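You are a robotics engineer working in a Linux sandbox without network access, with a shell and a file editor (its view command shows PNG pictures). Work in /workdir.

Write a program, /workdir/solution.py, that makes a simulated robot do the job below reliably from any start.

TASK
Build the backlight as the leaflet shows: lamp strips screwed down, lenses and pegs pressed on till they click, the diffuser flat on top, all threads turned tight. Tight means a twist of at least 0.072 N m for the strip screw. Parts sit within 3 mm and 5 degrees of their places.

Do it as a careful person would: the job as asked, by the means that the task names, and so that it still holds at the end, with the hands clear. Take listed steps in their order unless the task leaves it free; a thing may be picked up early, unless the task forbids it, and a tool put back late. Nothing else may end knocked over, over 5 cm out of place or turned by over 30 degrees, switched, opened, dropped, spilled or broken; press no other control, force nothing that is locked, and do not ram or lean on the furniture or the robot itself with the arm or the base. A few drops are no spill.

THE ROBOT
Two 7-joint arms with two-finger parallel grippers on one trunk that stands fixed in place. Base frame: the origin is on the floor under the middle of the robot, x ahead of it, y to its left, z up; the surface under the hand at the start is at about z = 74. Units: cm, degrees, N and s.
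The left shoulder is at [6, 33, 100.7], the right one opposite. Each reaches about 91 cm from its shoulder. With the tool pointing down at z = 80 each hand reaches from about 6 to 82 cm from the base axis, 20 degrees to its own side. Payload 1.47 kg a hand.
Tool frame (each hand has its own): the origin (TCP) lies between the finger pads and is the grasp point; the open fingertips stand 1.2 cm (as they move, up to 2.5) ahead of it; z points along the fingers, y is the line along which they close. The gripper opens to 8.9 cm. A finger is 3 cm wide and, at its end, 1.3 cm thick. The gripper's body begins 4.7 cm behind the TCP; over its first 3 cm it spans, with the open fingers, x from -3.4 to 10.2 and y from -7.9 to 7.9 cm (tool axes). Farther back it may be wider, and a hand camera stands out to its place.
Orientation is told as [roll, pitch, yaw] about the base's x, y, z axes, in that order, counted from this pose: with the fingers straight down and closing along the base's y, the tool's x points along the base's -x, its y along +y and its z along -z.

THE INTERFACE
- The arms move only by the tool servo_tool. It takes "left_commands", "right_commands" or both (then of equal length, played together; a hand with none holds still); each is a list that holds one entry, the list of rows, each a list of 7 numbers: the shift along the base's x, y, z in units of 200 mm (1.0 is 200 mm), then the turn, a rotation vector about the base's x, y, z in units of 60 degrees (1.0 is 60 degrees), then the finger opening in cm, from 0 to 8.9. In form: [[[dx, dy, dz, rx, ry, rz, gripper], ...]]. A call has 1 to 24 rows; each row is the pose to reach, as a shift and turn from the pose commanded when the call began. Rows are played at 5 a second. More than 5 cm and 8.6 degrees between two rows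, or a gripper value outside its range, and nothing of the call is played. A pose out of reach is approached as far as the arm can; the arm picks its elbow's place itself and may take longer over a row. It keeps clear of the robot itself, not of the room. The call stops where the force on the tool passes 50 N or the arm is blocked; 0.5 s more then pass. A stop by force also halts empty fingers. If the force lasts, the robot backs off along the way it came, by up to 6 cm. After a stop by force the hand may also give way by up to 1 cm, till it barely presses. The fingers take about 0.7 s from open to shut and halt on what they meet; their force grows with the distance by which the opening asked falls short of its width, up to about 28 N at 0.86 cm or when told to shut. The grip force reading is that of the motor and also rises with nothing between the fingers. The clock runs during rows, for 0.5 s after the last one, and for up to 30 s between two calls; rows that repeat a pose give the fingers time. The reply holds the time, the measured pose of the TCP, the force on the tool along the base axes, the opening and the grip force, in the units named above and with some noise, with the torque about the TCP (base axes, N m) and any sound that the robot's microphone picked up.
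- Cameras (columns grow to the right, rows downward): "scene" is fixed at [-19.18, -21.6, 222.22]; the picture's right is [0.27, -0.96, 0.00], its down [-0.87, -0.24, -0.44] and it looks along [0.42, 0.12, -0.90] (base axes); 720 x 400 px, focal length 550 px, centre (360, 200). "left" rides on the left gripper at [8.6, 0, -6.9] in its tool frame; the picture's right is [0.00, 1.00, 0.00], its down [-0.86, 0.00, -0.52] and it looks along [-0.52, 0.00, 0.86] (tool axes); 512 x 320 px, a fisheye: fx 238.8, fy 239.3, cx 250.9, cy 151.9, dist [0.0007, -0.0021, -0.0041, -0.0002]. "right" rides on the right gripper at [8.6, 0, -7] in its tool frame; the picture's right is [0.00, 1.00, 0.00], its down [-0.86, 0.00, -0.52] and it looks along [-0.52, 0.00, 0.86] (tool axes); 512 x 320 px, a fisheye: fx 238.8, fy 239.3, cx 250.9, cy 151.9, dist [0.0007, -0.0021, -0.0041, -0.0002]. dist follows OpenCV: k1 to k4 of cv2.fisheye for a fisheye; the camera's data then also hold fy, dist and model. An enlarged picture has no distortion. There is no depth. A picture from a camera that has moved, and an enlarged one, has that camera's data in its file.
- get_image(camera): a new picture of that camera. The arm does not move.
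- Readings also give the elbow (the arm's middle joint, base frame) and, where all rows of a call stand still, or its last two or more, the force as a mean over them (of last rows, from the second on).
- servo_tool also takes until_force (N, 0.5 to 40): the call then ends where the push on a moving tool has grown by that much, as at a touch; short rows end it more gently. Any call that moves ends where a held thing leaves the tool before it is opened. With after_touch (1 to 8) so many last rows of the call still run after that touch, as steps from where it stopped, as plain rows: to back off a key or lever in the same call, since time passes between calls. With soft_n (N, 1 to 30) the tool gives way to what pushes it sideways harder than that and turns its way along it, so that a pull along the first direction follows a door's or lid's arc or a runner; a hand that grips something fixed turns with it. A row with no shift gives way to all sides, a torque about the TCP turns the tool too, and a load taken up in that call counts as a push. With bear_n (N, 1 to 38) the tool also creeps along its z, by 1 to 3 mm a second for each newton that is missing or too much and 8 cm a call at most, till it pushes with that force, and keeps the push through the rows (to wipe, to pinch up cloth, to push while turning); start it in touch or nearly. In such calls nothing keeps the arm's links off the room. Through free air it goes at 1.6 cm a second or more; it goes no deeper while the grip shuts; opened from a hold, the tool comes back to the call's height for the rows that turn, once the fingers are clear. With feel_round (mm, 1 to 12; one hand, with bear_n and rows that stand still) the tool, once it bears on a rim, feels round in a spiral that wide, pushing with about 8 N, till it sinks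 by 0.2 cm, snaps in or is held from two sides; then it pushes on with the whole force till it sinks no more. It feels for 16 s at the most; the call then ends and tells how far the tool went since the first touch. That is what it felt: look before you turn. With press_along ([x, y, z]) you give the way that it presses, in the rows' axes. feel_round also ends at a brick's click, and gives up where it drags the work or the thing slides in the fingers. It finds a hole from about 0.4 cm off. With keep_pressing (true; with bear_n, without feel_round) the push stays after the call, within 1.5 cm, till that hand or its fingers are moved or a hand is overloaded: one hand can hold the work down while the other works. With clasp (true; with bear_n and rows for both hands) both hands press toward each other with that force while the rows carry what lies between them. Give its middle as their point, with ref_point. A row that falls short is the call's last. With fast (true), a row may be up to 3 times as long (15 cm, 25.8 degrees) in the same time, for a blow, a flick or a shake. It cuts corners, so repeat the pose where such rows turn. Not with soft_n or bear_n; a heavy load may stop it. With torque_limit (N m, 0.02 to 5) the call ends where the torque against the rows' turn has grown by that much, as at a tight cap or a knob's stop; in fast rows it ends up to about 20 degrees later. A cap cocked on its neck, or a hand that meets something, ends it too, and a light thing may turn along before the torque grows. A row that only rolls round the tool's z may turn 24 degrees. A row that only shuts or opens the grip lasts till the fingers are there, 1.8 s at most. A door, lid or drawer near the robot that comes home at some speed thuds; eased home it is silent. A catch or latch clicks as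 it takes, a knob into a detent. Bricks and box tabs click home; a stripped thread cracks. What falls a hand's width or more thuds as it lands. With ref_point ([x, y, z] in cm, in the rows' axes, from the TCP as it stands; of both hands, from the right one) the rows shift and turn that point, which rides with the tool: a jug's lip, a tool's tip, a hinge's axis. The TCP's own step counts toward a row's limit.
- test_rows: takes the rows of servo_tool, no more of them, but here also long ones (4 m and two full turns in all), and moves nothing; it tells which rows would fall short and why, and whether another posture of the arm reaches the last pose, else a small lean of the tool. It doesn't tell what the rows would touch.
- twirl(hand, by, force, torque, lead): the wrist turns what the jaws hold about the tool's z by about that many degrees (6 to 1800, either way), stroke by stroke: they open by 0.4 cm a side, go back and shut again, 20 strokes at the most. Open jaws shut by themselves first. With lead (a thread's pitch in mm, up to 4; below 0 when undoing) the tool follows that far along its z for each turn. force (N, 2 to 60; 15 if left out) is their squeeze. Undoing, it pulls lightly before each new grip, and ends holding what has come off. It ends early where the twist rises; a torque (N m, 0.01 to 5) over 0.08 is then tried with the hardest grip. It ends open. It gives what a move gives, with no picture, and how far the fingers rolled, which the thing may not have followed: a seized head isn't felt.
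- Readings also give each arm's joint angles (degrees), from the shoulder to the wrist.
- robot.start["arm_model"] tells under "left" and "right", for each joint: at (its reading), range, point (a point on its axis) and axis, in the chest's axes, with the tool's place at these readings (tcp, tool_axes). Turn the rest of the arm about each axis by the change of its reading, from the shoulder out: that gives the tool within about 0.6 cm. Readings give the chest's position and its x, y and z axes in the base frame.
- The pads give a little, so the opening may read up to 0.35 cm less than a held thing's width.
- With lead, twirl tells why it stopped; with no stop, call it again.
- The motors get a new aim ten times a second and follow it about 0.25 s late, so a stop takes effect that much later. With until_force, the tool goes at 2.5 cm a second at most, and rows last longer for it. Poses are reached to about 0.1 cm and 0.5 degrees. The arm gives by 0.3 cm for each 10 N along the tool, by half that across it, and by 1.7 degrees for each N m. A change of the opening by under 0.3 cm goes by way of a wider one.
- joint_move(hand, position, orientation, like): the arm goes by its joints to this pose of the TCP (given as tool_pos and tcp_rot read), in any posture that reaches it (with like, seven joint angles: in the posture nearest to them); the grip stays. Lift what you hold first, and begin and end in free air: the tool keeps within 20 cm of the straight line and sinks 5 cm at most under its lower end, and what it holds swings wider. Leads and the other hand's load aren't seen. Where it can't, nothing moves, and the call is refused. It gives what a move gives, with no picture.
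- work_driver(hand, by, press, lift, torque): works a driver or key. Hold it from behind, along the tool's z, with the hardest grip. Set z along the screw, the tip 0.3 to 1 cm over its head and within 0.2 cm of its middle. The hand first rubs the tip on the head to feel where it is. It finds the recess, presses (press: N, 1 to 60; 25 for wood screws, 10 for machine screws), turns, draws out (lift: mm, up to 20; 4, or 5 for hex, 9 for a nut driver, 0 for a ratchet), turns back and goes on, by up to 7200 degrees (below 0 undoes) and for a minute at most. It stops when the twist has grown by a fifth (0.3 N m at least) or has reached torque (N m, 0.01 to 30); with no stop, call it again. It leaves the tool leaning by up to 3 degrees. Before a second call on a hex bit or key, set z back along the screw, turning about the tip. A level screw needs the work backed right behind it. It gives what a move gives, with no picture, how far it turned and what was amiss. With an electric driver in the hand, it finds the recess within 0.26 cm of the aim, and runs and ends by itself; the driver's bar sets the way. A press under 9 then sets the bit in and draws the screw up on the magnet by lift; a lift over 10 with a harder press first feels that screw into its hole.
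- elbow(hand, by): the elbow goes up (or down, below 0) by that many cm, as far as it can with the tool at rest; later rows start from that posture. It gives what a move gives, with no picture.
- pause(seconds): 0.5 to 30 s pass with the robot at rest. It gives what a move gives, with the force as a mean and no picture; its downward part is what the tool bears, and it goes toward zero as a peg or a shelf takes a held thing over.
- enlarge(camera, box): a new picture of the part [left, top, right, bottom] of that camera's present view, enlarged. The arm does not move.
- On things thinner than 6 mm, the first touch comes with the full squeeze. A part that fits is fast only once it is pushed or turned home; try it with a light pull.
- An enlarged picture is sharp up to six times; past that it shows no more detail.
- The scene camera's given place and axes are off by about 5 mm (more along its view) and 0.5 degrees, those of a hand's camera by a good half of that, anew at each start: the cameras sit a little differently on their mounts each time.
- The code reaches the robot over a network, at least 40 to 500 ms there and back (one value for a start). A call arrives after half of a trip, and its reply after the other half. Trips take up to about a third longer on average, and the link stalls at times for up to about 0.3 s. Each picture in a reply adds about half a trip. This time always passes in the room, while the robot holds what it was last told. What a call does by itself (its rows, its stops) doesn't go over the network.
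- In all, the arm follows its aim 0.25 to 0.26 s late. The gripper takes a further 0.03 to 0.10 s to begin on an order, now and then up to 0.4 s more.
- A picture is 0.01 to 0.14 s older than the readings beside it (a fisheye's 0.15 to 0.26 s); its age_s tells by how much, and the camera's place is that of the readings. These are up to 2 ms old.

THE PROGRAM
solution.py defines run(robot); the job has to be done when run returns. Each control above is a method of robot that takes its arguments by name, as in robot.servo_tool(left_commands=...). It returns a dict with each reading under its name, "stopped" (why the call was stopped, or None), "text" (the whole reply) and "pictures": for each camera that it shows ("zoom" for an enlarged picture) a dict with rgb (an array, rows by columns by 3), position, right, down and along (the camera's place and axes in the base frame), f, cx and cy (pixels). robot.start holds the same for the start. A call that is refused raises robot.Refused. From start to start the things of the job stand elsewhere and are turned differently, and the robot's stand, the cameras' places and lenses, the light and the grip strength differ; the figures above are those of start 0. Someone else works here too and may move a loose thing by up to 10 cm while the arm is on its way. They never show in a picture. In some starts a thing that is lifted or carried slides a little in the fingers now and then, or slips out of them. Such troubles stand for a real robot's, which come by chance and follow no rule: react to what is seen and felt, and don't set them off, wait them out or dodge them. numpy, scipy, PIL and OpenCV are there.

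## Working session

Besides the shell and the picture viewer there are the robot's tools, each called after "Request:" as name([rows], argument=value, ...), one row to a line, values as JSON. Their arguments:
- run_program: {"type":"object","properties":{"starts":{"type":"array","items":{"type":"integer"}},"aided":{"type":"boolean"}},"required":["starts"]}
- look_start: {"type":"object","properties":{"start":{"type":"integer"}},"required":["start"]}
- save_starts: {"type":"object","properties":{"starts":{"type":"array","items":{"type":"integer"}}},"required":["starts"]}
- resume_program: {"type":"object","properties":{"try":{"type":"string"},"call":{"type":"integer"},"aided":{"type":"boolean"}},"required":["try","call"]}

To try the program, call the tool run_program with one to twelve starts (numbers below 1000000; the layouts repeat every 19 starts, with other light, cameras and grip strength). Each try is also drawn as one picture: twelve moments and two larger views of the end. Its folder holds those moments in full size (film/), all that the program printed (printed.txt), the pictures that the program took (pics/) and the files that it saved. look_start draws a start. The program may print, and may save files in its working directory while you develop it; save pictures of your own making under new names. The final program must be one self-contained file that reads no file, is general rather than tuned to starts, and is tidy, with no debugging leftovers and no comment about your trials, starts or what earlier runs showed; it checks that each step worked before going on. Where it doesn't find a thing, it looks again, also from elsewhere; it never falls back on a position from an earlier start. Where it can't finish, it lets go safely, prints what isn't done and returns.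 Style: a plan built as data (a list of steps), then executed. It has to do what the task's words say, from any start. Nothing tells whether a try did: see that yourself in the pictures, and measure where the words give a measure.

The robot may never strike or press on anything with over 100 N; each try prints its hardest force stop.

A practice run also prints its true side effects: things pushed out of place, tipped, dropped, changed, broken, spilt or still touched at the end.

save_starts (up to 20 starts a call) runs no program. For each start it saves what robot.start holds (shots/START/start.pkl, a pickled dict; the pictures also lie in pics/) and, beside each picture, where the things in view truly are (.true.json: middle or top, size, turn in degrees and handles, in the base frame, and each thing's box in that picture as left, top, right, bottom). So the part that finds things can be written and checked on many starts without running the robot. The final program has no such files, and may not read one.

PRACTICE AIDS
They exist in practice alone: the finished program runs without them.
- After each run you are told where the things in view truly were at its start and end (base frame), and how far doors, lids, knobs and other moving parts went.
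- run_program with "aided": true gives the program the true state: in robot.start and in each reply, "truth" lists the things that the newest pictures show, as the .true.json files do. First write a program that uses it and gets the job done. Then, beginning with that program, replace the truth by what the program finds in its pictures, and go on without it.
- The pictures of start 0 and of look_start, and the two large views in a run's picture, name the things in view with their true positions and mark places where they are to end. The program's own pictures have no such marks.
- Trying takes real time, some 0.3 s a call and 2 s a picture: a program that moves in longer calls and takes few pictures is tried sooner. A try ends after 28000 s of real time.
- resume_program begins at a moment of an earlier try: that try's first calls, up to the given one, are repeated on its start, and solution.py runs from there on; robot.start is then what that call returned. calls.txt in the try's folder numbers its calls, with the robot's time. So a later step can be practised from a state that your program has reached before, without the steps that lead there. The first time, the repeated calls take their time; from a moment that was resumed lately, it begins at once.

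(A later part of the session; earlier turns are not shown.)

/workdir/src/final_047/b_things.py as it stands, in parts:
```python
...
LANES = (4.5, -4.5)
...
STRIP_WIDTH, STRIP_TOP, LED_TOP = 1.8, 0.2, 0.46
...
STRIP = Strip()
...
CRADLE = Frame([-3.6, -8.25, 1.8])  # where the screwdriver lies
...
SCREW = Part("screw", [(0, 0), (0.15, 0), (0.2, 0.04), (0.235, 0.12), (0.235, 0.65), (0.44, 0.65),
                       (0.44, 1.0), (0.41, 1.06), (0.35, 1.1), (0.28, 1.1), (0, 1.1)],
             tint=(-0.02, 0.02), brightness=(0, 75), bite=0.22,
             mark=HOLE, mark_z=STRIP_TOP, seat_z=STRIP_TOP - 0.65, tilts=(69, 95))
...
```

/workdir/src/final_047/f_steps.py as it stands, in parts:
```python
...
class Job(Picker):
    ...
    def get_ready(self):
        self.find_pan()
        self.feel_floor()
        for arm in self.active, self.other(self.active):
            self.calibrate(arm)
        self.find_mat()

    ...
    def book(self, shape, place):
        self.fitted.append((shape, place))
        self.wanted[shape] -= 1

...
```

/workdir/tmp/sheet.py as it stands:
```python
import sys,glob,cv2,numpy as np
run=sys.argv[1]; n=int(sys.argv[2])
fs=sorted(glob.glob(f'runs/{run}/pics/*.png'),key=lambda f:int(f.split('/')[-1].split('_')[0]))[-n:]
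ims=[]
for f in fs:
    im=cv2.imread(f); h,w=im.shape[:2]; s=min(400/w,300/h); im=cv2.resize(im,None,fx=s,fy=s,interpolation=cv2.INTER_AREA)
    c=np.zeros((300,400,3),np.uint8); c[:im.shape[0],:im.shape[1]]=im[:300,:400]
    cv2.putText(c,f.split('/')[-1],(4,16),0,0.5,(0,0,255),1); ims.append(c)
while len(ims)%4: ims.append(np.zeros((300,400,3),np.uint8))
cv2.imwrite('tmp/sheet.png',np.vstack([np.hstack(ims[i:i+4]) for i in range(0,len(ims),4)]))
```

```bash
cd /workdir; python3 tmp/sheet.py 049_start159 24; ls runs/049_start159/pics | grep png | sort -n | tail -130 | tr '\n' ' '; echo; awk '{print $1,$2,$4}' runs/049_start159/calls.txt | sed -n 290,460p | tr '\n' ';'; cat src/final/z_dev.py; cat resume.sh
```

```text
232_zoom.png 246_zoom.png 247_zoom.png 328_zoom.png 329_zoom.png 424_zoom.png 426_zoom.png 429_zoom.png 450_zoom.png 454_zoom.png 458_zoom.png 459_zoom.png 460_zoom.png 462_zoom.png 464_zoom.png 467_zoom.png 469_zoom.png 471_zoom.png 474_zoom.png 478_zoom.png 480_zoom.png 484_zoom.png 487_zoom.png 494_zoom.png 495_zoom.png 496_zoom.png 498_zoom.png 501_zoom.png 503_zoom.png 505_zoom.png 507_zoom.png 510_zoom.png 512_zoom.png 514_zoom.png 519_zoom.png 521_zoom.png 528_zoom.png 529_zoom.png 530_zoom.png 532_zoom.png 534_zoom.png 537_zoom.png 539_zoom.png 541_zoom.png 543_zoom.png 546_zoom.png 548_zoom.png 552_zoom.png 554_zoom.png 562_zoom.png 563_zoom.png 564_zoom.png 566_zoom.png 568_zoom.png 570_zoom.png 572_zoom.png 575_zoom.png 577_zoom.png 579_zoom.png 581_zoom.png 586_zoom.png 588_zoom.png 595_zoom.png 596_zoom.png 597_zoom.png 599_zoom.png 601_zoom.png 603_zoom.png 606_zoom.png 608_zoom.png 610_zoom.png 612_zoom.png 614_zoom.png 619_zoom.png 621_zoom.png 628_zoom.png 629_zoom.png 630_zoom.png 632_zoom.png 634_zoom.png 636_zoom.png 639_zoom.png 641_zoom.png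 643_zoom.png 645_zoom.png 647_zoom.png 652_zoom.png 654_zoom.png 661_zoom.png 662_zoom.png 663_zoom.png 665_zoom.png 667_zoom.png 669_zoom.png 671_zoom.png 674_zoom.png 676_zoom.png 678_zoom.png 680_zoom.png 684_zoom.png 686_zoom.png 694_zoom.png 695_zoom.png 696_zoom.png 698_zoom.png 700_zoom.png 702_zoom.png 704_zoom.png 706_zoom.png 709_zoom.png 712_zoom.png 714_zoom.png 718_zoom.png 720_zoom.png 727_zoom.png 728_zoom.png 729_zoom.png 731_zoom.png 733_zoom.png 736_zoom.png 738_zoom.png 740_zoom.png 743_zoom.png 745_zoom.png 747_zoom.png 752_zoom.png 754_zoom.png 761_zoom.png 762_zoom.png 763_zoom.png 
290 512.5 servo_tool;291 515.7 servo_tool;292 517.3 servo_tool;293 519.3 servo_tool;294 520.2 servo_tool;295 521.0 servo_tool;296 521.8 servo_tool;297 522.9 servo_tool;298 523.7 servo_tool;299 524.5 servo_tool;300 525.3 servo_tool;301 526.1 servo_tool;302 527.0 servo_tool;303 527.8 servo_tool;304 529.7 servo_tool;305 535.7 servo_tool;306 539.5 servo_tool;307 540.9 servo_tool;308 542.0 servo_tool;309 545.8 servo_tool;310 546.6 servo_tool;311 547.4 servo_tool;312 548.2 servo_tool;313 549.9 servo_tool;314 551.5 servo_tool;315 555.2 servo_tool;316 556.6 servo_tool;317 557.6 servo_tool;318 561.5 servo_tool;319 562.4 servo_tool;320 563.2 servo_tool;321 564.0 servo_tool;322 564.8 servo_tool;323 566.4 servo_tool;324 567.8 servo_tool;325 571.4 servo_tool;326 572.9 servo_tool;327 573.9 servo_tool;328 577.7 servo_tool;329 578.5 servo_tool;330 579.3 servo_tool;331 580.2 servo_tool;332 581.0 servo_tool;333 581.8 servo_tool;334 582.6 servo_tool;335 584.2 servo_tool;336 585.6 servo_tool;337 589.2 servo_tool;338 590.6 servo_tool;339 591.6 servo_tool;340 595.5 servo_tool;341 596.3 servo_tool;342 597.1 servo_tool;343 597.9 servo_tool;344 598.8 servo_tool;345 599.6 servo_tool;346 600.5 servo_tool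;347 602.0 servo_tool;348 603.5 servo_tool;349 607.1 servo_tool;350 608.5 servo_tool;351 609.5 servo_tool;352 613.5 servo_tool;353 614.3 servo_tool;354 615.1 servo_tool;355 615.9 servo_tool;356 616.8 servo_tool;357 617.6 servo_tool;358 619.1 servo_tool;359 620.5 servo_tool;360 624.2 servo_tool;361 625.6 servo_tool;362 626.6 servo_tool;363 630.4 servo_tool;364 631.2 servo_tool;365 632.1 servo_tool;366 632.9 servo_tool;367 633.7 servo_tool;368 635.3 servo_tool;369 636.9 servo_tool;370 640.6 servo_tool;371 642.0 servo_tool;372 643.0 servo_tool;373 644.0 servo_tool;374 645.5 servo_tool;375 648.2 servo_tool;376 649.2 servo_tool;377 650.5 elbow;378 653.9 servo_tool;379 654.0 enlarge;380 660.4 servo_tool;381 660.5 enlarge;382 666.3 servo_tool;383 668.4 servo_tool;384 668.5 enlarge;385 670.7 servo_tool;386 671.5 servo_tool;387 672.3 servo_tool;388 674.1 servo_tool;389 675.6 servo_tool;390 678.0 servo_tool;391 682.6 servo_tool;392 684.4 servo_tool;393 688.2 servo_tool;394 690.1 servo_tool;395 691.7 servo_tool;396 692.5 servo_tool;397 694.5 servo_tool;398 696.2 servo_tool;399 698.0 servo_tool;400 699.6 servo_tool;401 705.0 servo_tool;402 708.1 servo_tool;403 708.2 enlarge;404 710.2 servo_tool;405 711.5 servo_tool;406 712.6 servo_tool;407 712.7 enlarge;408 715.1 servo_tool;409 717.1 servo_tool;410 720.3 servo_tool;411 720.5 enlarge;412 721.9 enlarge;413 722.3 enlarge;414 724.0 servo_tool;415 724.1 enlarge;416 737.8 servo_tool;417 737.9 enlarge;418 752.6 servo_tool;419 752.7 enlarge;420 766.9 servo_tool;421 767.0 enlarge;422 782.5 servo_tool;423 782.6 enlarge;424 797.7 servo_tool;425 797.8 enlarge;426 814.1 servo_tool;427 816.0 servo_tool;428 819.2 servo_tool;429 819.3 enlarge;430 836.6 servo_tool;431 836.7 enlarge;432 854.6 servo_tool;433 857.9 servo_tool;434 858.0 enlarge;435 864.4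 servo_tool;436 867.2 joint_move;437 867.3 enlarge;438 872.0 servo_tool;439 877.2 servo_tool;440 880.3 servo_tool;441 884.0 servo_tool;442 886.8 servo_tool;443 889.2 servo_tool;444 889.3 enlarge;445 890.7 enlarge;446 891.0 enlarge;447 892.7 servo_tool;448 892.8 enlarge;449 908.4 servo_tool;450 908.5 enlarge;451 923.8 servo_tool;452 923.9 enlarge;453 939.3 servo_tool;454 939.4 enlarge;455 954.8 servo_tool;456 954.9 enlarge;457 970.6 servo_tool;458 970.7 enlarge;459 986.1 servo_tool;460 986.2 enlarge;
# ======== dev hooks
import pickle, time, os, traceback
T0=time.time(); OUT=open('out.txt','w',buffering=1); REC=None
def _r(x):
    if isinstance(x,(np.ndarray,float,np.floating)): return np.round(np.asarray(x,float),2).tolist()
    return x
def log(*a): print(*[_r(x) for x in a],file=OUT)
class Recorder:
    def __init__(s,robot):
        global REC; REC=s
        s.r=robot; s.start=robot.start; s.Refused=robot.Refused; s.n=0; s.t=0; s.truth={}; s.last=[]; s.f=open('pics.pkl','wb'); s.k=0
    def __getattr__(s,name):
        def call(**kw):
            s.n+=1
            r=getattr(s.r,name)(**kw); s.t=r.get('time',s.t)
            for k,p in r.get('pictures',{}).items():
                if name in('enlarge','get_image'):
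                    s.k+=1; p['id']=s.k; p['truth']=r.get('truth') or []
                    q=dict(p); q['rgb']=cv2.imencode('.jpg',p['rgb'],[1,97])[1]; q['side']=kw['camera']; q['fix']=FIXES.get(kw['camera'],lambda:0)()
                    pickle.dump(q,s.f); s.f.flush()
                    for t in p['truth']: s.truth[t['name'],tuple(np.round(t['centre'],0))]=t
            return r
        return call
FIXES={}
def name_of(shape): return getattr(shape,'name',None) or ([k for k,v in globals().items() if v is shape]+['PAN_MARKS'])[0]
TRUE={'lens':'lamp lens','peg':'support peg','screw':'strip screw','STRIP':'lamp strip','PAN':'backlight pan','PAN_MARKS':'backlight pan','DIFFUSER':'diffuser plate'}
def note(tag,views,shape,frame,expected=None):
    n=name_of(shape); ids=[v.picture.get('id') for v in views]
    if frame is None: return log('  ',tag,n,ids,'NONE')
    with open('fits.pkl','ab') as f: pickle.dump((tag,n,ids,frame.at,frame.axes),f)
    tt=[t for t in views[-1].picture.get('truth',[]) if t['name']==TRUE.get(n) and apart(t['centre'],frame.at)<3]
    t=min(tt,key=lambda t:apart(t['centre'],frame.at)) if tt else None
    sc=[round(float(shape.likeness(v,frame) if hasattr(shape,'likeness') else v.match(shape,frame)),2) for v in views]
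    log('  ',tag,n,ids,sc,frame.at,'y%.1f t%.0f'%(frame.yaw,frame.tilt),*(['d',frame.at-expected.at] if expected else []),*(['TRUE',t['centre'][:2],t['foot_top_z'],t['yaw'],t['tilt']] if t else []))
def _say(s,o):
    extra=[l for l in s.reply['text'].split('\n') if not l.startswith(('left','right','chest','time')) and 'asked' not in l]
    log('   >',s.side[0],o,s.pose,'F',np.array(s.reply[s.side+'_contact_force']),'w',s.opening,'STOP' if s.reply['stopped'] else '',*[e[:300] for e in extra])
Arm.say=_say
def report(job):
    for shape in SCREW,LENS,PEG:
        n=name_of(shape); T=[t for t in REC.truth.values() if t['name']==TRUE[n]]
        S=sorted((s for s in job.sightings if s.shape is shape),key=lambda s:-s.likeness)
        log('  seen',n,' '.join('%.2f%s%s'%(s.likeness,'L'*int(s.frame.tilt>40),'*' if any(apart(s.frame.at,t['centre'])<1.2 for t in T) else '(%.0f,%.0f)'%tuple(s.frame.at[:2])) for s in S[:job.wanted[shape]+6]))
        log('    true',[(*t['centre'][:2],t['foot_top_z'][0],t['tilt']) for t in T])
def state(job,plan):
    if not job.mat: return {}
    f=lambda F:(F.at.tolist(),F.axes.tolist())
    return dict(left=len(plan),table=float(job.table),pan=f(job.pan),fix=[a.fix.tolist() for a in job.arms],active=(job.active or job.left).side,
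      fitted=[(name_of(s),list(map(float,p))) for s,p in job.fitted],sightings=[(name_of(s.shape),f(s.frame),float(s.likeness)) for s in job.sightings],surveys=job.surveys,mat=f(job.mat),cradle=job.cradle and f(job.cradle),loads=[a.load and (name_of(a.load),f(a.held)) for a in job.arms],grips=[float(a.grip) for a in job.arms])
def checkpoint(job,plan):
    log('-- done; call',REC.n,'t',REC.t,'rt',round(time.time()-T0))
    with open('states.txt','a') as f: f.write(repr((REC.n,state(job,plan)))+'\n')
def dev_plan(job,plan):
    for a in job.arms: FIXES[a.side]=lambda a=a:a.fix.copy()
    if 'STATE' in globals():
        S=STATE; sh=lambda n:globals()[n.upper()]; F=lambda f:Frame(f[0],np.array(f[1]))
        job.table=S['table']; job.pan=F(S['pan']); job.active=getattr(job,S['active']); job.surveys=S['surveys']
        for a,x,g in zip(job.arms,S['fix'],S['grips']): a.fix=np.array(x); a.grip=g
        job.mat=F(S['mat']); job.cradle=S['cradle'] and F(S['cradle'])
        for a,l in zip(job.arms,S['loads']):
            if l: a.load,a.held=sh(l[0]),F(l[1])
        for n,p in S['fitted']: job.book(sh(n),p)
        job.sightings=[Sighting(sh(n),F(f),l) for n,f,l in S['sightings']]
        plan=plan[len(plan)-S['left']:]
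    return dev_filter(job,plan) if 'dev_filter' in globals() else plan
def dev_tight(job,arm,hole): pass
_run=run
def run(robot):
    try: _run(robot)
    except Exception: log(traceback.format_exc()); print("CRASH")
#!/bin/bash
# resume.sh RUNDIR call [extra.py]: build with the state at that call
cd /workdir; python3 - <<P
for l in open('runs/$1/states.txt'):
    n,S=eval(l)
    if n==$2: open('tmp/state.py','w').write('STATE='+repr(S)+'\n'); print('ok')
P
./build.sh dev tmp/state.py $3
```

View /workdir/runs/049_start159/film.png

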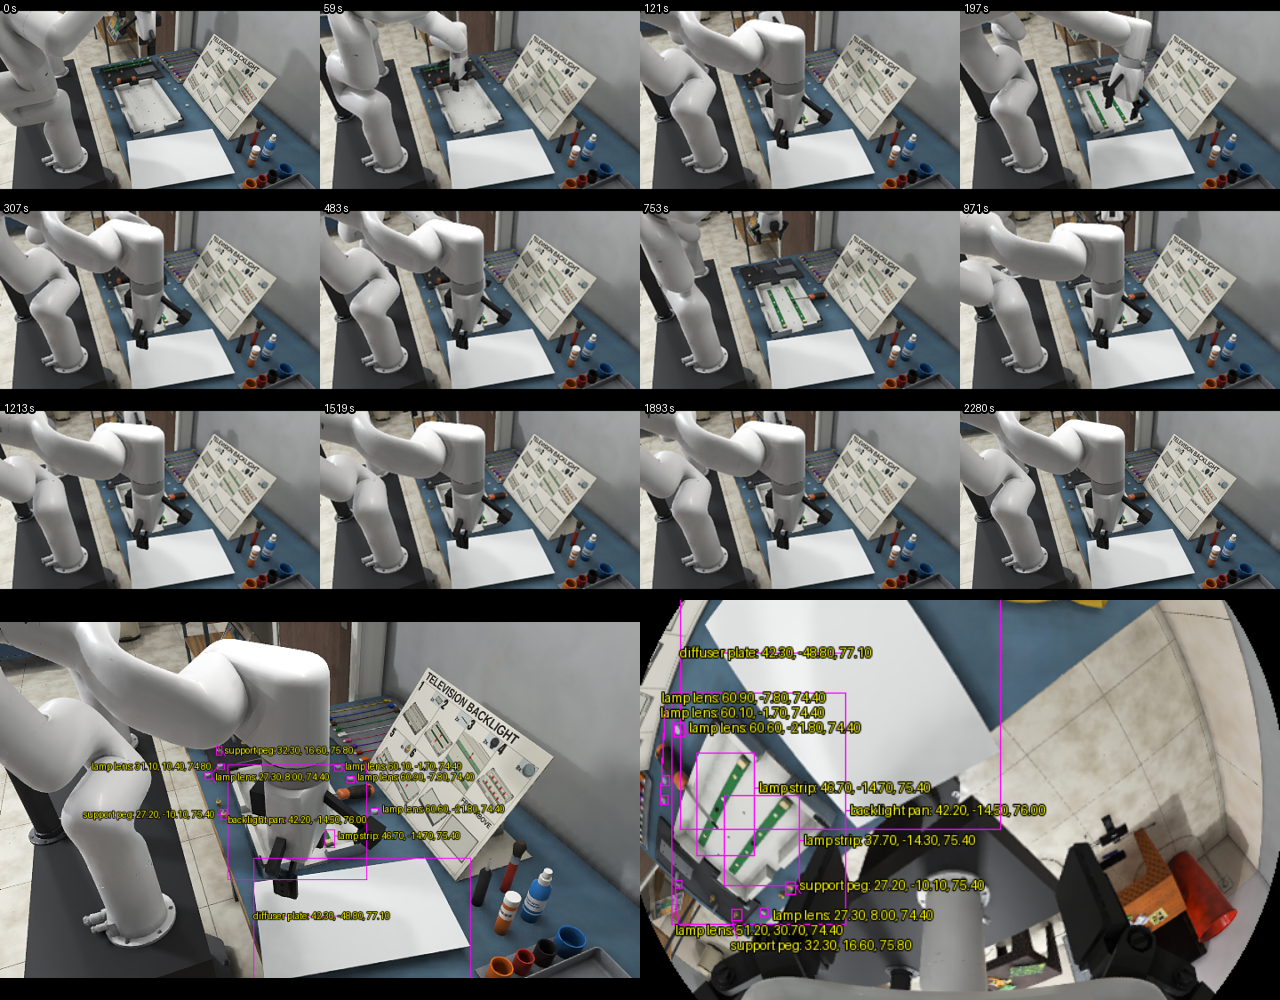

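View /workdir/tmp/sheet.png

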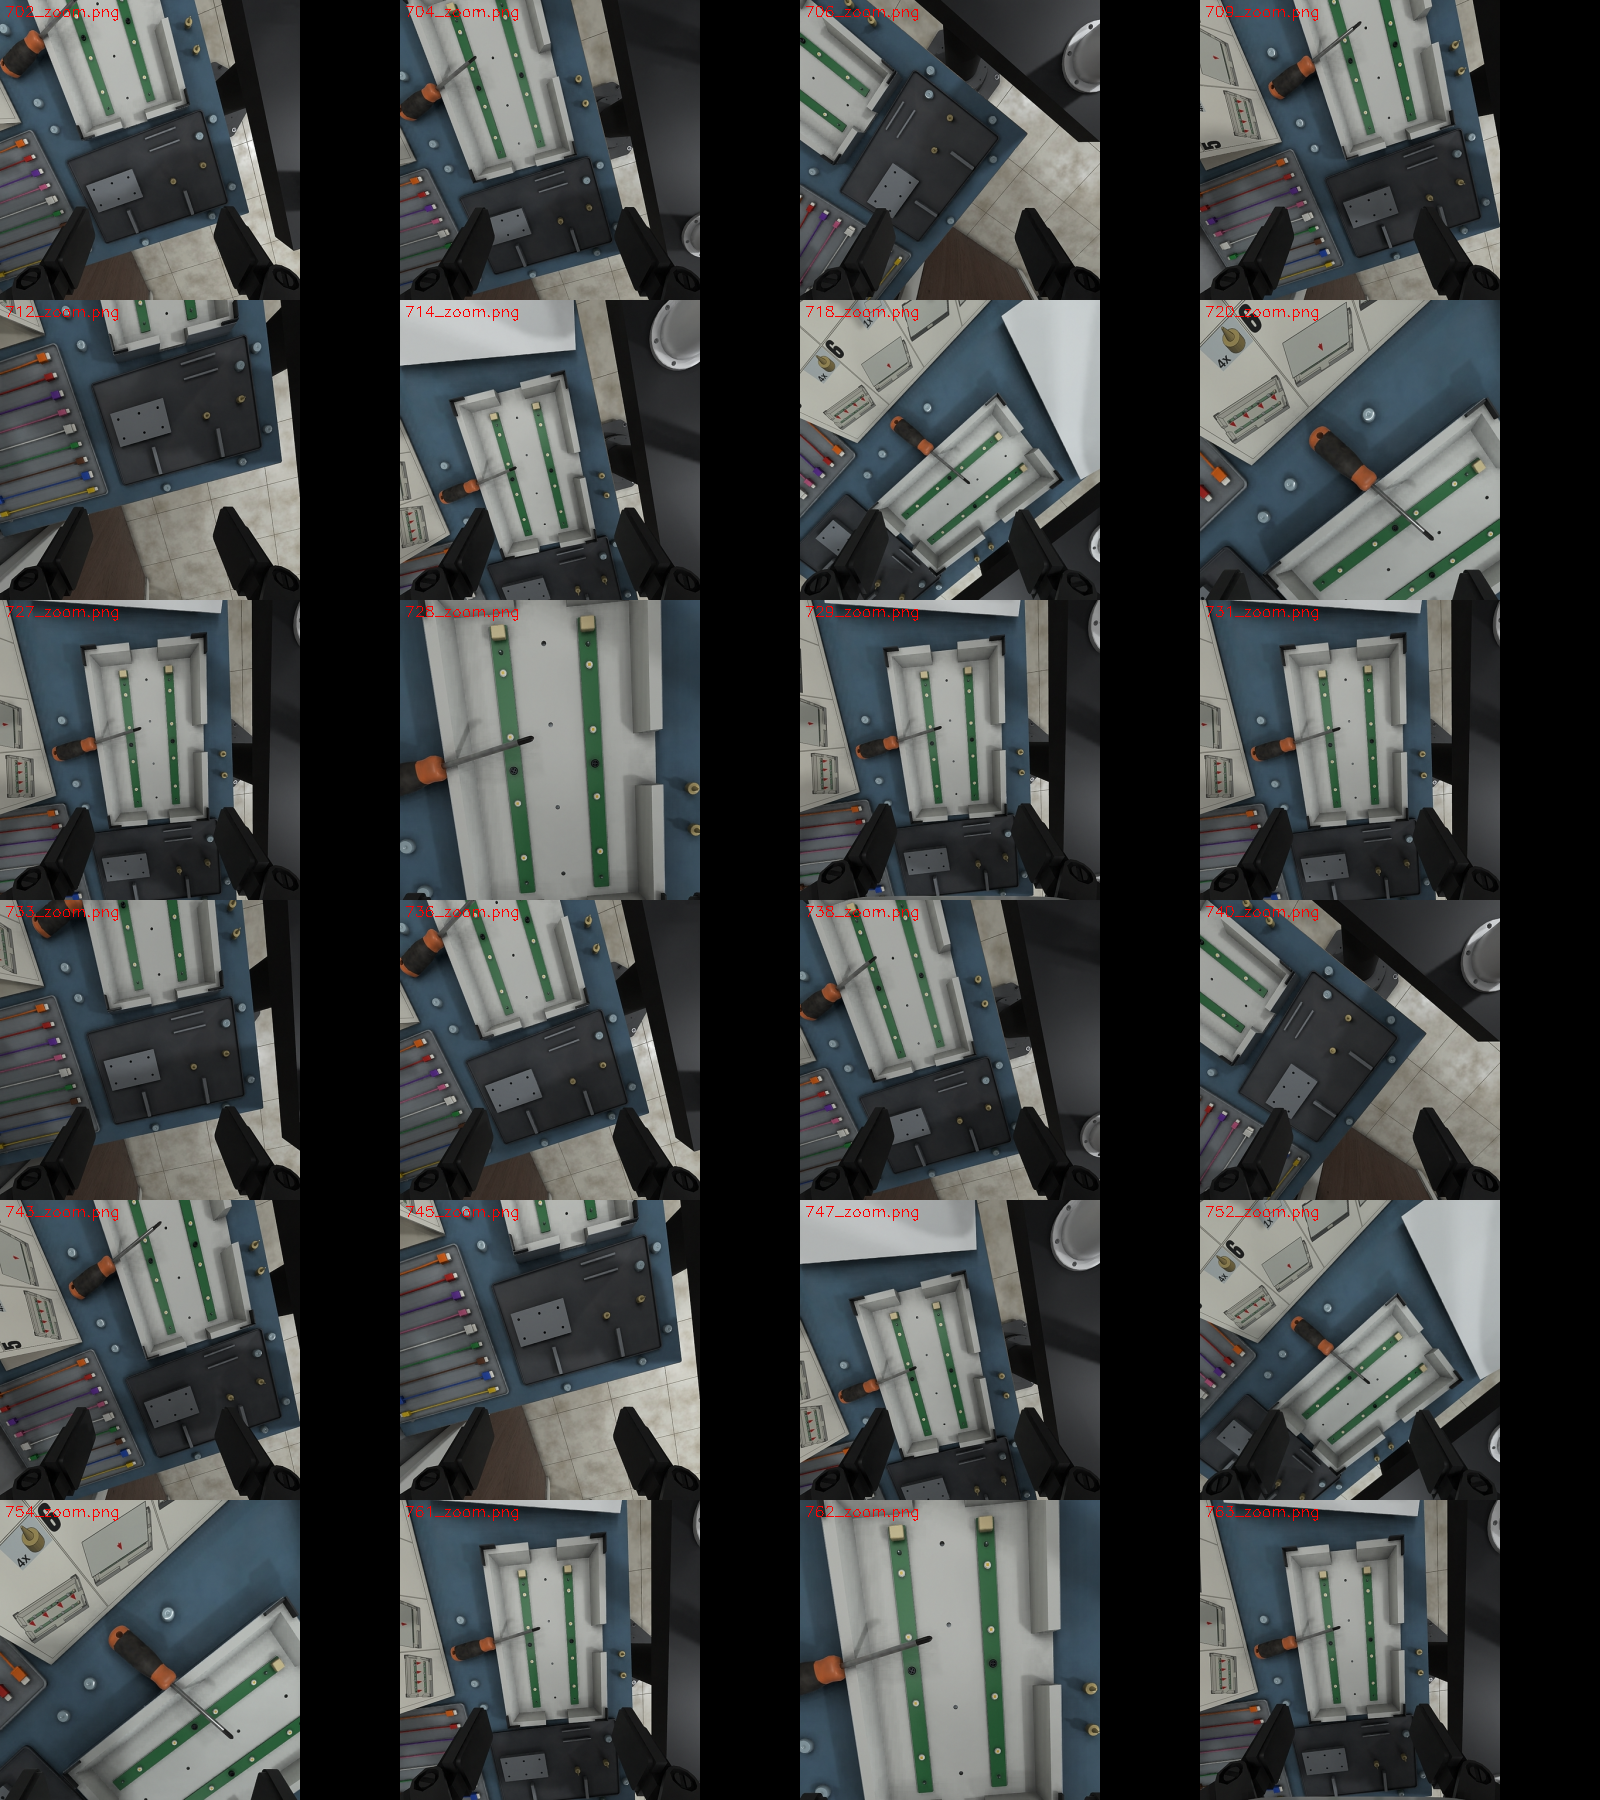

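```bash
cd /workdir; cat src/final/d_job.py; grep -n "reaches(" -B12 -A6 src/final/e_take.py; grep -n "^DRIVER\|^CRADLE\|^HOVER\|^PLAY" -A3 src/final/*.py | head -60
```

```text
# ---------------------------------------------------------------- the workplace

SURE = 0.68  # a likeness above this is seldom a mistake
AHEAD = (42, -14)  # where the search for the pan begins
# The places to look from for small parts: x, and y from the pan's middle.
LOOKOUTS = (33, 16), (33, 40), (59, 40), (59, 16), (59, -8), (33, -8), (33, -32), (59, -32)
# The poses in which a camera is checked: along the pan, above it, and the wrist's turn.
CHECK_POSES = (-4, 18, 0), (-1, 9, 0), (-6, 9, 100), (-11, 9, 0), (-6, 9, -100)


@dataclass
class Sighting:
    shape: object
    frame: Frame
    likeness: float
    blocked: list = field(default_factory=list)  # where the fingertips were kept from going
    refused: set = field(default_factory=set)  # the postures in which an arm does not reach it


def sight(view, shape, frame, size, least, postures=UPRIGHT):
    """The shape's frame in the square round where it is expected, or None."""
    grain = 1.6 / view.scale(frame.at)
    turned = [axes @ frame.axes for axes in postures]
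    found = search(view, shape, turned, frame.at, size, grain, 0.2)
    fits = [refine([view], shape, guess, turns=[Z] * (len(postures) > 1), blurs=(2.0, 1.2))
            for _, guess in found[:3]]
    best = max(fits, key=lambda fit: view.match(shape, fit), default=None)
    note("sight", [view], shape, best, frame) if size != 2.4 and shape not in BITS else None  #D
    return best if best and view.match(shape, best) > least else None


def with_slope(views, shape, frame):
    """The frame of a long thing, with its height and slope refined if that fits clearly better."""
    fits = [frame] + [refine(views, shape, frame, (X, Y, Z), [frame.axes[:, 1], Z], blurs)
                      for blurs in ((2.0, 1.2), (4.0, 2.0, 1.2))]
    return max(fits, key=lambda fit: views[-1].match(shape, fit) + 0.05 * (fit is frame))


def fit_part(views, part, frame):
    """Refines a part's frame, either way round; leaning or upside down only if that fits better."""
    first, last = (unit(view.camera.at - frame.at) for view in (views[0], views[-1]))
    shifts = (X, Y, Z) if first @ last < 0.92 else (X, Y)
    fits = []
    for guess in frame, frame @ OVER:
        if is_standing(guess):
            plumb = Frame(guess.at, (UPRIGHT if is_upright(guess) else INVERTED)[0])
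            fits.append(refine(views, part, plumb, shifts))
        if is_upright(guess):
            fits.append(refine(views, part, guess, shifts, (X, Y), (6.0, 3.0, 1.5)))
        if not is_standing(guess):
            turns = [Z, unit(np.cross(Z, guess.axes[:, 2]))]
            fits += [refine(views, part, guess, shifts, turns[:n + 1]) for n in range(len(views))]
    log("      fits", [(round(fit.tilt), round(np.mean([view.match(part, fit) for view in views]), 2).item()) for fit in fits]) if len(views) > 1 else None  #D

    def merit(fit):
        plain = len(views) > 1 and fit.tilt > 170 and part is not PEG  # this shows from the side
        return np.mean([view.match(part, fit) for view in views]) - doubt(part, fit) * (not plain)

    return max(fits, key=merit)


def doubt(part, frame):
    """By how much a part must fit better in this posture than upright."""
    propped = not is_standing(frame) and abs(frame.tilt - part.rest) > 12
    by_tilt = np.interp(frame.tilt, [0, 1, 7, 40, 140, 180], [0, 1, 0.08, 0.05, 0.05, 0.11])
    return by_tilt + 0.04 * propped


def identify(view, part, ground, least):
    """The frame of such a part near this point of the ground, however it lies, or None."""
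    fits = []
    for postures in UPRIGHT, LEANING, part.lying, part.propped:
        middle = ground + Z * part.depth(Frame(axes=postures[0]))
        fits += [fit_part([view], part, guess)
                 for _, guess in search(view, part, postures, middle, 3, 0.035, 0.3)[:1]]
    best = max(fits, key=lambda fit: part.likeness(view, fit) - doubt(part, fit), default=None)
    note("identify", [view], part, best)  #D
    if best and part.likeness(view, best) > least:
        return at_height(view, best, ground[2] + part.depth(best))
    return None


def at_height(view, frame, height):
    """The frame, moved along the line of sight."""
    return Frame(view.cast(view.project(frame.at), height), frame.axes)


def crossing(views, points):
    """Where the lines of sight through these points meet; if nearly parallel, near the first."""
    across = [np.eye(3) - np.outer(ray, ray)
              for ray in (unit(point - view.camera.at) for view, point in zip(views, points))]
    across[0] += 0.015 * np.eye(3)
    return np.linalg.solve(sum(across), sum(a @ point for a, point in zip(across, points)))


class Bench:
    """Knows where things are, and finds them."""

    def __init__(self, robot):
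        self.robot = robot
        self.left, self.right = self.arms = Arm(robot, "left"), Arm(robot, "right")
        self.active = None
        self.table = 74.0
        self.pan = self.mat = self.cradle = None
        self.driver_out = False
        self.fumbles = []  # where the fingers failed to grip a long thing
        self.troubles = []  # where the mishaps of the present step happened
        self.wanted = {STRIP: len(LANES), SCREW: len(LANES), LENS: len(LANES) * len(LEDS),
                       PEG: len(PEG_HOLES)}
        self.fitted = []  # shapes, with their places in the pan
        self.sightings, self.mistaken, self.surveys = [], [], 0

    @property
    def clear_height(self):
        """The height of the TCP at which the fingers and their load pass over everything."""
        return self.table + 8.0

    @property
    def leniency(self):
        """The longer a step fails, the poorer a likeness is worth a try."""
        return np.interp(len(self.troubles), [1, 4], [0, 0.15])

    def use(self, arm):
        """Sends the other arm aside, if it was at work; with a load it stays over the table."""
        other = self.other(arm)
        if self.active is not arm and other.load:
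            aside = np.r_[self.pan(X * -31 * other.sign)[:2], self.clear_height + other.overhang]
            other.travel(Frame(aside, other.tool.axes), self.clear_height)
        elif self.active is not arm:
            other.park()
        self.active = arm
        return arm

    def arm_for(self, *points):
        """The arm that reaches these points best; the one at work, if it does so easily."""
        return max(self.arms, key=lambda arm: min(arm.margin(*points), 5) + (arm is self.active))

    def look_down(self, point, distance):
        """Brings the camera of an empty hand straight over the point; gives that arm."""
        arm = self.arm_for(point)
        arm = self.use(self.other(arm) if arm.load else arm)
        arm.peer(point, distance)
        return arm

    def other(self, arm):
        return self.left if arm is self.right else self.right

    def find_large(self, view, shape, postures, middle):
        """The best fit of a large thing within 15 cm of `middle`, but for the fitted strips."""
        def loose(frames):
            return [frame for frame in frames if not (shape is STRIP and self.is_laid(frame))]

        hits = loose(frame for _, frame in search(view, shape, postures, middle, 30, 0.2, 0.25))
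        hits = [hit @ face for hit in hits[:120] for face in shape.faces]
        hits = sorted(hits, key=lambda hit: -shape.likeness(view, hit))[:6]
        fits = [refine([view], shape, hit, turns=[Z], blurs=(2.0, 1.2)) for hit in hits]
        fits = sorted(fits, key=lambda fit: -shape.likeness(view, fit))[:1]
        if shape in (PAN, MAT):
            return fits
        return loose(self.at_rest(view, shape, fit) for fit in fits)

    def at_rest(self, view, shape, frame):
        """Gives a level fit its height and slope; the screwdriver's follow from the ground."""
        along, slopes = np.linspace(*DRIVER.h[[0, -1]], 60), np.linspace(-0.5, 0.5, 51)
        for _ in range(3 * (shape is DRIVER)):
            lowest = [self.ground(frame(X * x)) + np.interp(x, DRIVER.h, DRIVER.r) for x in along]
            heights = (lowest - np.outer(slopes, along)).max(axis=1)
            slope = np.degrees(slopes[heights.argmin()])
            axes = turn(Z * frame.yaw) @ turn(Y * -slope * (abs(slope) > 6))
            frame = at_height(view, Frame(frame.at, axes), heights.min())
            frame = refine([view], shape, frame, turns=[Z], blurs=(3.0, 1.5))
        return with_slope([view], shape, frame)

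    def locate(self, shape, postures, first, height):
        """The frame of a large thing that lies at about this height over the table.

        After a mishap it is looked for in the pan and where that was; then from over `first`, and
        then all over the table.
        """
        lookouts = sorted(([x, y] for x in (36, 52) for y in range(-60, 61, 20)),
                          key=lambda spot: apart(spot, first))
        loose = shape not in (PAN, MAT)
        fallen = [self.pan.at, self.troubles[-1]] if loose and self.troubles else []
        for spot in [*fallen, first, *lookouts]:
            spot = np.r_[spot[:2], self.table]
            view = self.look_down(spot, 37).zoom(spot, 48)
            best, merit = None, 0.52
            for level in (height, height + 1.3, height - 1.3)[:3 if loose else 1]:
                for fit in self.find_large(view, shape, postures, spot + Z * level):
                    if shape.likeness(view, fit) > merit:
                        best, merit = fit, shape.likeness(view, fit)
                if merit > SURE:
                    break
            note("locate", [view], shape, best)  #D
            if best:
                return best
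        raise Mishap("it was not found")

    def marks(self):
        """The round things that show in the pan: fitted parts, and holes that are still open."""
        parts = [(*(place + Z * shape.half_body), shape.radius)
                 for shape, place in self.fitted if shape is not STRIP]
        holes = [(*hole, 0.25) for hole in PAN_HOLES
                 if all(apart(hole, part) > 1 for part in parts)]
        return Drawing(circles=parts + holes)

    def find_pan(self):
        """Finds the pan's rim in a wide view, then the marks on its floor in a close one."""
        first = self.pan.at if self.pan else AHEAD
        pan = self.locate(PAN, spun(-135, -44, 2), first, PAN_FLOOR)
        view = self.active.zoom(pan.at, 28)
        self.pan = sight(view, self.marks(), pan, 4, 0.4, spun(-1, 1.1, 0.5)) or pan
        return view

    def find_mat(self):
        """Without it, what is in the fingers' way there has to be found by touch."""
        with suppress(Mishap):
            self.mat = self.locate(MAT, spun(-20, 21, 2), self.pan([-32, 2, 0]), 0)

    def feel_floor(self):
        """Takes the heights from a touch on the pan's floor."""
        arm = self.use(self.arm_for(self.pan.at))
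        arm.travel(downward(self.pan.at + Z * 4.5, arm.outward(self.pan.at)), self.clear_height, 0)
        check(arm.shift(Z * -4, step=0.2, until_force=3), "the pan's floor was not felt")
        floor = arm.tool.at[2] - tip_length(arm.opening)
        log("floor", floor)  #D
        arm.shift(Z * 5)
        self.table, self.pan.at[2] = floor - PAN_FLOOR, floor

    def calibrate(self, arm):
        """Corrects the mounting of the arm's camera by the pan's holes, seen from several sides."""
        self.use(arm)
        seen = []
        for along, height, side in CHECK_POSES:
            middle = self.pan([along, 0, 0])
            arm.travel(downward(middle + Z * height, arm.outward(middle) + side), 0, OPEN)
            view = arm.zoom(middle, 17)
            for hole in PAN_HOLES:
                if view.shows(self.pan(hole), margin=30):
                    found = sight(view, HOLE, Frame(self.pan(hole)), 2.4, 0.6)
                    seen += [(view, hole, view.project(found.at))] if found else []
        check(len(seen) >= 12, f"the {arm.side} camera saw too few of the pan's holes")

        def pan_of(x):
            return self.pan.moved([x[6], x[7], 0], Z * x[8])

        def misfits(x):
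            errors = [(View(view.picture, x[:6]).project(pan_of(x)(hole)) - pixel)
                      / view.scale(self.pan(hole)) / 0.02 for view, hole, pixel in seen]
            return np.r_[np.ravel(errors), x[:6] / 0.4]

        fit = least_squares(misfits, least_squares(misfits, np.zeros(9)).x, loss="cauchy")
        log("calibrated", arm.side, len(seen), fit.x, np.sort(abs(fit.fun))[[len(fit.fun) // 2, -5, -1]] * 0.02)  #D
        check(np.median(abs(fit.fun)) < 2, f"the {arm.side} camera's pictures disagree")
        arm.fix, self.pan = fit.x[:6], pan_of(fit.x)

    def surfaces(self):
        spans = [span(half) for half in PAN_HALF]
        pan = [Block(self.pan, *spans, 0), *walls(self.pan, *spans, PAN_WALL, PAN_RIM)]
        return pan + (mat_surfaces(self.mat) if self.mat else [])

    def ground(self, point):
        """How high a thing stands there."""
        tops = [block.top.at[2] for block in self.surfaces() if block.is_under(point)]
        return max(tops, default=self.table)

    def obstacles(self, point, foot):
        """What stands round the thing at this point and rises above its foot."""
        blocks = self.surfaces() + walls(self.pan, *map(span, PAN_HALF), 0.5, PAN_GUIDES)
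        blocks += [Block(self.pan @ Frame([x, y, 0]), span(0.2), span(0.2), PIN_TOP)
                   for x in PINS for y in LANES]
        blocks += [s.shape.block(s.frame) for s in self.sightings
                   if s.likeness > SURE and apart(s.frame.at, point) > 0.8]
        for shape, place in self.fitted:
            frame = self.pan @ Frame(place)
            blocks.append(Block(frame, *STRIP_SPANS, 0) if shape is STRIP else shape.block(frame))
        blocks += mat_clutter(self.mat, point) if self.mat else []
        return [block for block in blocks if block.top.at[2] > foot + 0.15
                and block.gap(point) < 4 + 6 * (block.top.at[2] - foot)]

    def is_laid(self, strip):
        """Whether it runs along a strip that is fitted."""
        across = self.pan.local(strip([X * 5, X * -5]))[:, 1]
        return self.in_pan(strip.at) and any(
            shape is STRIP and abs(across - place[1]).max() < 1.2 for shape, place in self.fitted)

    def is_fitted(self, part, point):
        return any(shape is part and apart(point, self.pan(place)) < 0.8
                   for shape, place in self.fitted)

    def is_known(self, shape, point):
        seen = [s.frame.at for s in self.sightings + self.mistaken if s.shape is shape]
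        return self.is_fitted(shape, point) or any(apart(spot, point) < 1.3 for spot in seen)

    def distrust(self, point):
        """Bolts beside the table and the holder's holes look like screws."""
        if not self.mat:
            return 0
        on_table = Block(self.mat, *TABLE_SPANS, 0).is_under(point)
        return 0.2 * (apart(self.mat(HOLDER_HOLES), point).min() < 0.6) if on_table else 1

    def scan(self, spot, any_posture=True):
        """Looks for loose parts round a spot of the table, in four enlarged pictures."""
        spot = np.r_[spot[:2], self.table]
        arm = self.look_down(spot, 32)
        for tile in [spot + [x, y, 0] for x in (-6.7, 6.7) for y in (-6.7, 6.7)]:
            view = arm.zoom(tile, 18)
            for part in filter(self.wanted.get, (SCREW, LENS, PEG)):
                middle = tile + Z * (0.3 + part.foot)
                postures = UPRIGHT + (INVERTED + part.lying + part.propped) * any_posture
                grain, least = part.radius / 11, 0.45 - self.leniency
                hits = search(view, part, postures, middle, 15, grain, least)
                for _, frame in sorted(hits, key=lambda hit: -part.likeness(view, hit[1]))[:8]:
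                    if not self.is_known(part, frame.at) and part.likeness(view, frame) > 0.3:
                        self.note_sighting(view, part, frame)

    def note_sighting(self, view, part, frame):
        frame = at_height(view, frame, self.ground(frame.at) + part.depth(frame))
        frame = refine([view], part, frame, turns=[] if is_standing(frame) else [Z], blurs=[1.5])
        likeness = part.likeness(view, frame) - doubt(part, frame) - self.distrust(frame.at)
        note("scan", [view], part, frame) if likeness > 0.5 - self.leniency else None  #D
        if likeness > 0.5 - self.leniency:
            self.sightings.append(Sighting(part, frame, likeness))

    def survey(self):
        """Scans the table till all parts are seen; the next time from other places, and harder."""
        shift = [(0, 0), (-4, 8), (3, -8)][self.surveys % 3]
        self.surveys += 1
        self.sightings, self.mistaken = [], []
        for x, beside in LOOKOUTS:
            self.scan(np.add([x, self.pan.at[1] + beside], shift), self.surveys > 1)
            sure = [s.shape for s in self.sightings if s.likeness > SURE]
            if all(sure.count(part) >= self.wanted[part] for part in (SCREW, LENS, PEG)):
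                break
        report(self)  #D

    def next_sighting(self, shape):
        """Of the likeliest sightings: one in the pan, where it is in the way, or the leftmost."""
        def likeliest():
            ranked = [s for s in self.sightings if s.shape is shape]
            ranked.sort(key=lambda s: -s.likeness)
            return [s for s in ranked[:self.wanted[shape]] if s.likeness > ranked[0].likeness - 0.3]

        if not likeliest():
            self.survey()
        check(likeliest(), "no loose one was found")
        return max(likeliest(), key=lambda s: (self.in_pan(s.frame.at), s.frame.at[1]))

    def in_pan(self, point):
        return bool((abs(self.pan.local(point)[:2]) < PAN_HALF).all())

    def forget(self, sighting):
        self.sightings = [s for s in self.sightings if s.shape is not sighting.shape
                          or apart(s.frame.at, sighting.frame.at) > 1.3]

    def give_up(self, sighting):
        """It is not looked for there again, till the next survey."""
        self.forget(sighting)
        self.mistaken.append(sighting)

141-        ways = [(arm, grasp) for arm, grasp in product(self.arms, grasps_of(part, frame))
142-                if arm.can_face(grasp.tool) and arm.margin(frame.at) > -12]
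143-        queue = [(way[1].cost + self.effort(*way, goal), False, i) for i, way in enumerate(ways)]
144-        heapify(queue)
145-        while queue:
146-            cost, complete, i = heappop(queue)
147-            arm, grasp = ways[i]
148-            posture = arm, grasp.lean, round(grasp.tool.yaw / 10)
149-            if not complete:
150-                cost += crowding(grasp.tool, grasp.width, grasp.play, obstacles)
151-                heappush(queue, (cost + grasp.resemblance(sighting.blocked), True, i))
152-            elif posture not in sighting.refused:
153:                if arm is not self.active or arm.reaches(back(grasp.tool, HOVER), grasp.tool):
154-                    grasp.crowd = crowding(grasp.tool, grasp.width, grasp.play, obstacles)  #D
155-                    log("   grasp", arm.side, grasp.purpose, "yaw", grasp.tool.yaw, "lean", grasp.lean, "at", grasp.tool.local(frame.at), "play", grasp.play, "cost", cost, "crowd", grasp.crowd, "refused", len(sighting.refused))  #D
156-                    return arm, grasp
157-                sighting.refused.add(posture)
158-        self.give_up(sighting)
159-        raise Mishap("the hand cannot get at it")
src/final/b_things.py:78:DRIVER_WIDTH, DRIVER_TIP = 3.2, Frame(X * 13.7)
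src/final/b_things.py:79:DRIVER = Screwdriver([(0, -6.9), (0.9, -6.8), (1.45, -6.2), (1.65, -5.3), (1.6, -1.5), (1.3, 1),
src/final/b_things.py-80-                      (1.35, 3), (1, 3.6), (0.29, 3.6), (0.29, 12.6), (0.08, 13.7), (0, 13.7)])
src/final/b_things.py-81-
src/final/b_things.py-82-
--
src/final/b_things.py:104:CRADLE = Frame([-3.6, -8.25, 1.8])  # where the screwdriver lies
src/final/b_things.py:105:DRIVER_ROOM = [((-10.3, 0.2), (-9.4, -7.6), 2.9), ((-9.5, -0.4), (-10.1, -6.9), 3.6),
src/final/b_things.py-106-               ((-9.6, -2.4), (-10.6, -6.4), 1.3), ((0, 10.4), (-8.9, -8.1), 2.4)]
src/final/b_things.py-107-CABLES = (21.8, 45), (-19.5, 11), 1.0
src/final/b_things.py-108-TABLE_SPANS = (-20.3, 50), (-60, 17.5)
--
src/final/e_take.py:4:HOVER = 3.5  # how far the hand stands back to look at what it will take or where that goes
src/final/e_take.py:5:PLAY = 0.8  # by how much the fingers open wider than the thing between them
src/final/e_take.py-6-BAYS = [(x, 0, 0) for x in (-8.5, 0, 8.5)]  # pieces of the pan's floor that stay free
src/final/e_take.py-7-OVERLAP = 0.27  # how much a hand takes of a lens on its rim, to leave the rest for the other hand
src/final/e_take.py-8-STEM_GAP = 0.53  # fingers come down round a stem this far from the body, then slide up to it
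```

```bash
cd /workdir; cat > tmp/pre159.py <<'E'
def dev_filter(job, plan):
    job.active = job.left
    job.get_ready()
    for lane in LANES:
        job.book(STRIP, np.array([0, lane, STRIP_TOP])); job.book(SCREW, [0, lane, SCREW.seat_z])
    job.cradle = job.mat @ CRADLE
    log('cradle', job.cradle.at, job.cradle.yaw)
    job.driver_out = True
    job.troubles.append(job.pan.at)
    job.active = job.right
    return plan[7:10]
ATTEMPTS = 2
E
grep -n "def take_over" -A25 src/final/*.py; grep -n "def reach_in" -A25 src/final/e_take.py
```

```text
src/final/e_take.py:252:    def take_over(self, taker, tool, frame, width):
src/final/e_take.py-253-        """The taker, which hovers at `tool`, grips what the other hand holds; that one lets go."""
src/final/e_take.py-254-        giver = self.other(taker)
src/final/e_take.py-255-        check(self.reach_in(taker, tool, relief=0.04) < 0.25, "the hands met")
src/final/e_take.py-256-        check(taker.grasp(giver.load, frame, width), "the other hand did not get hold of it")
src/final/e_take.py-257-        taker.lean = 0
src/final/e_take.py-258-        giver.release(giver.opening + 1.5)
src/final/e_take.py-259-        giver.move(back(giver.tool, 8), step=2)
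src/final/e_take.py-260-        self.use(taker)
src/final/e_take.py-261-
src/final/e_take.py-262-    def hand_over(self, giver):
src/final/e_take.py-263-        """The giver holds a part by its foot; the other hand takes it by its body, from its top."""
src/final/e_take.py-264-        taker, part, sign = self.other(giver), giver.load, giver.sign
src/final/e_take.py-265-        inverted = giver.held.tilt < 70
src/final/e_take.py-266-        meeting = Frame(self.pan([-9, 0, 17]), leaning(90 * sign, 62 if inverted else 45))
src/final/e_take.py-267-        giver.travel(meeting @ Frame(-giver.held.at), self.clear_height)
src/final/e_take.py-268-        frame = giver.tool @ giver.held
src/final/e_take.py-269-        askew = part is SCREW and not inverted  # the fingers may meet, and must not pass each other
src/final/e_take.py-270-        tool = pinching(frame, 0 if inverted else -90 * sign, 0, -1.2 * askew, part.bite)
src/final/e_take.py-271-        self.active = None
src/final/e_take.py-272-        taker.travel(back(tool, 9), 0, 2 * part.radius + (PLAY / 2 if askew else PLAY))
src/final/e_take.py-273-        taker.move(back(tool, HOVER), step=2)
src/final/e_take.py-274-        view = taker.zoom(frame.at, 6)
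src/final/e_take.py-275-        view.camera = frame.inverse() @ view.camera
src/final/e_take.py-276-        near = sight(view, part, Frame(), 1.6, 0.25)
src/final/e_take.py-277-        check(near, "it has slid in the fingers")
161:    def reach_in(self, arm, tool, relief=0.08):
162-        """From hovering to the grasp; tells by how much something kept the fingers from it.
163-
164-        After a touch they draw back by `relief`, so that they do not jam as they shut.
165-        """
166-        for stop, step, force in (back(tool, 1.5), 1.0, 4), (tool, 0.3, 3):
167-            if arm.move(stop, step=step, until_force=force):
168-                short = arm.tool.local(tool.at)[2]
169-                arm.move(back(arm.tool, relief))
170-                return short
171-            arm.settle(stop, within=0.07)
172-        return 0.0
173-
174-    def shut_on(self, sighting, grasp, tool):
175-        """Tells whether the fingers, which are round the part at `tool`, have got hold of it."""
176-        arm, part, lying = self.active, sighting.shape, not is_standing(sighting.frame)
177-        if grasp.purpose == "hand over" and lying and part is not LENS:
178-            arm.set_grip(grasp.width + 0.4)
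179-            arm.settle(tool @ Frame(X * -STEM_GAP))
180-        widths = [grasp.width]
181-        if grasp.purpose == "move" and lying:  # it may stay askew
182-            widths += [2 * part.radius, grasp.width + grasp.play - PLAY / 2]
183-        arm.lean = grasp.lean
184-        return arm.grasp(part, sighting.frame, *widths)
185-
186-    def pick(self, sighting, goal):
```

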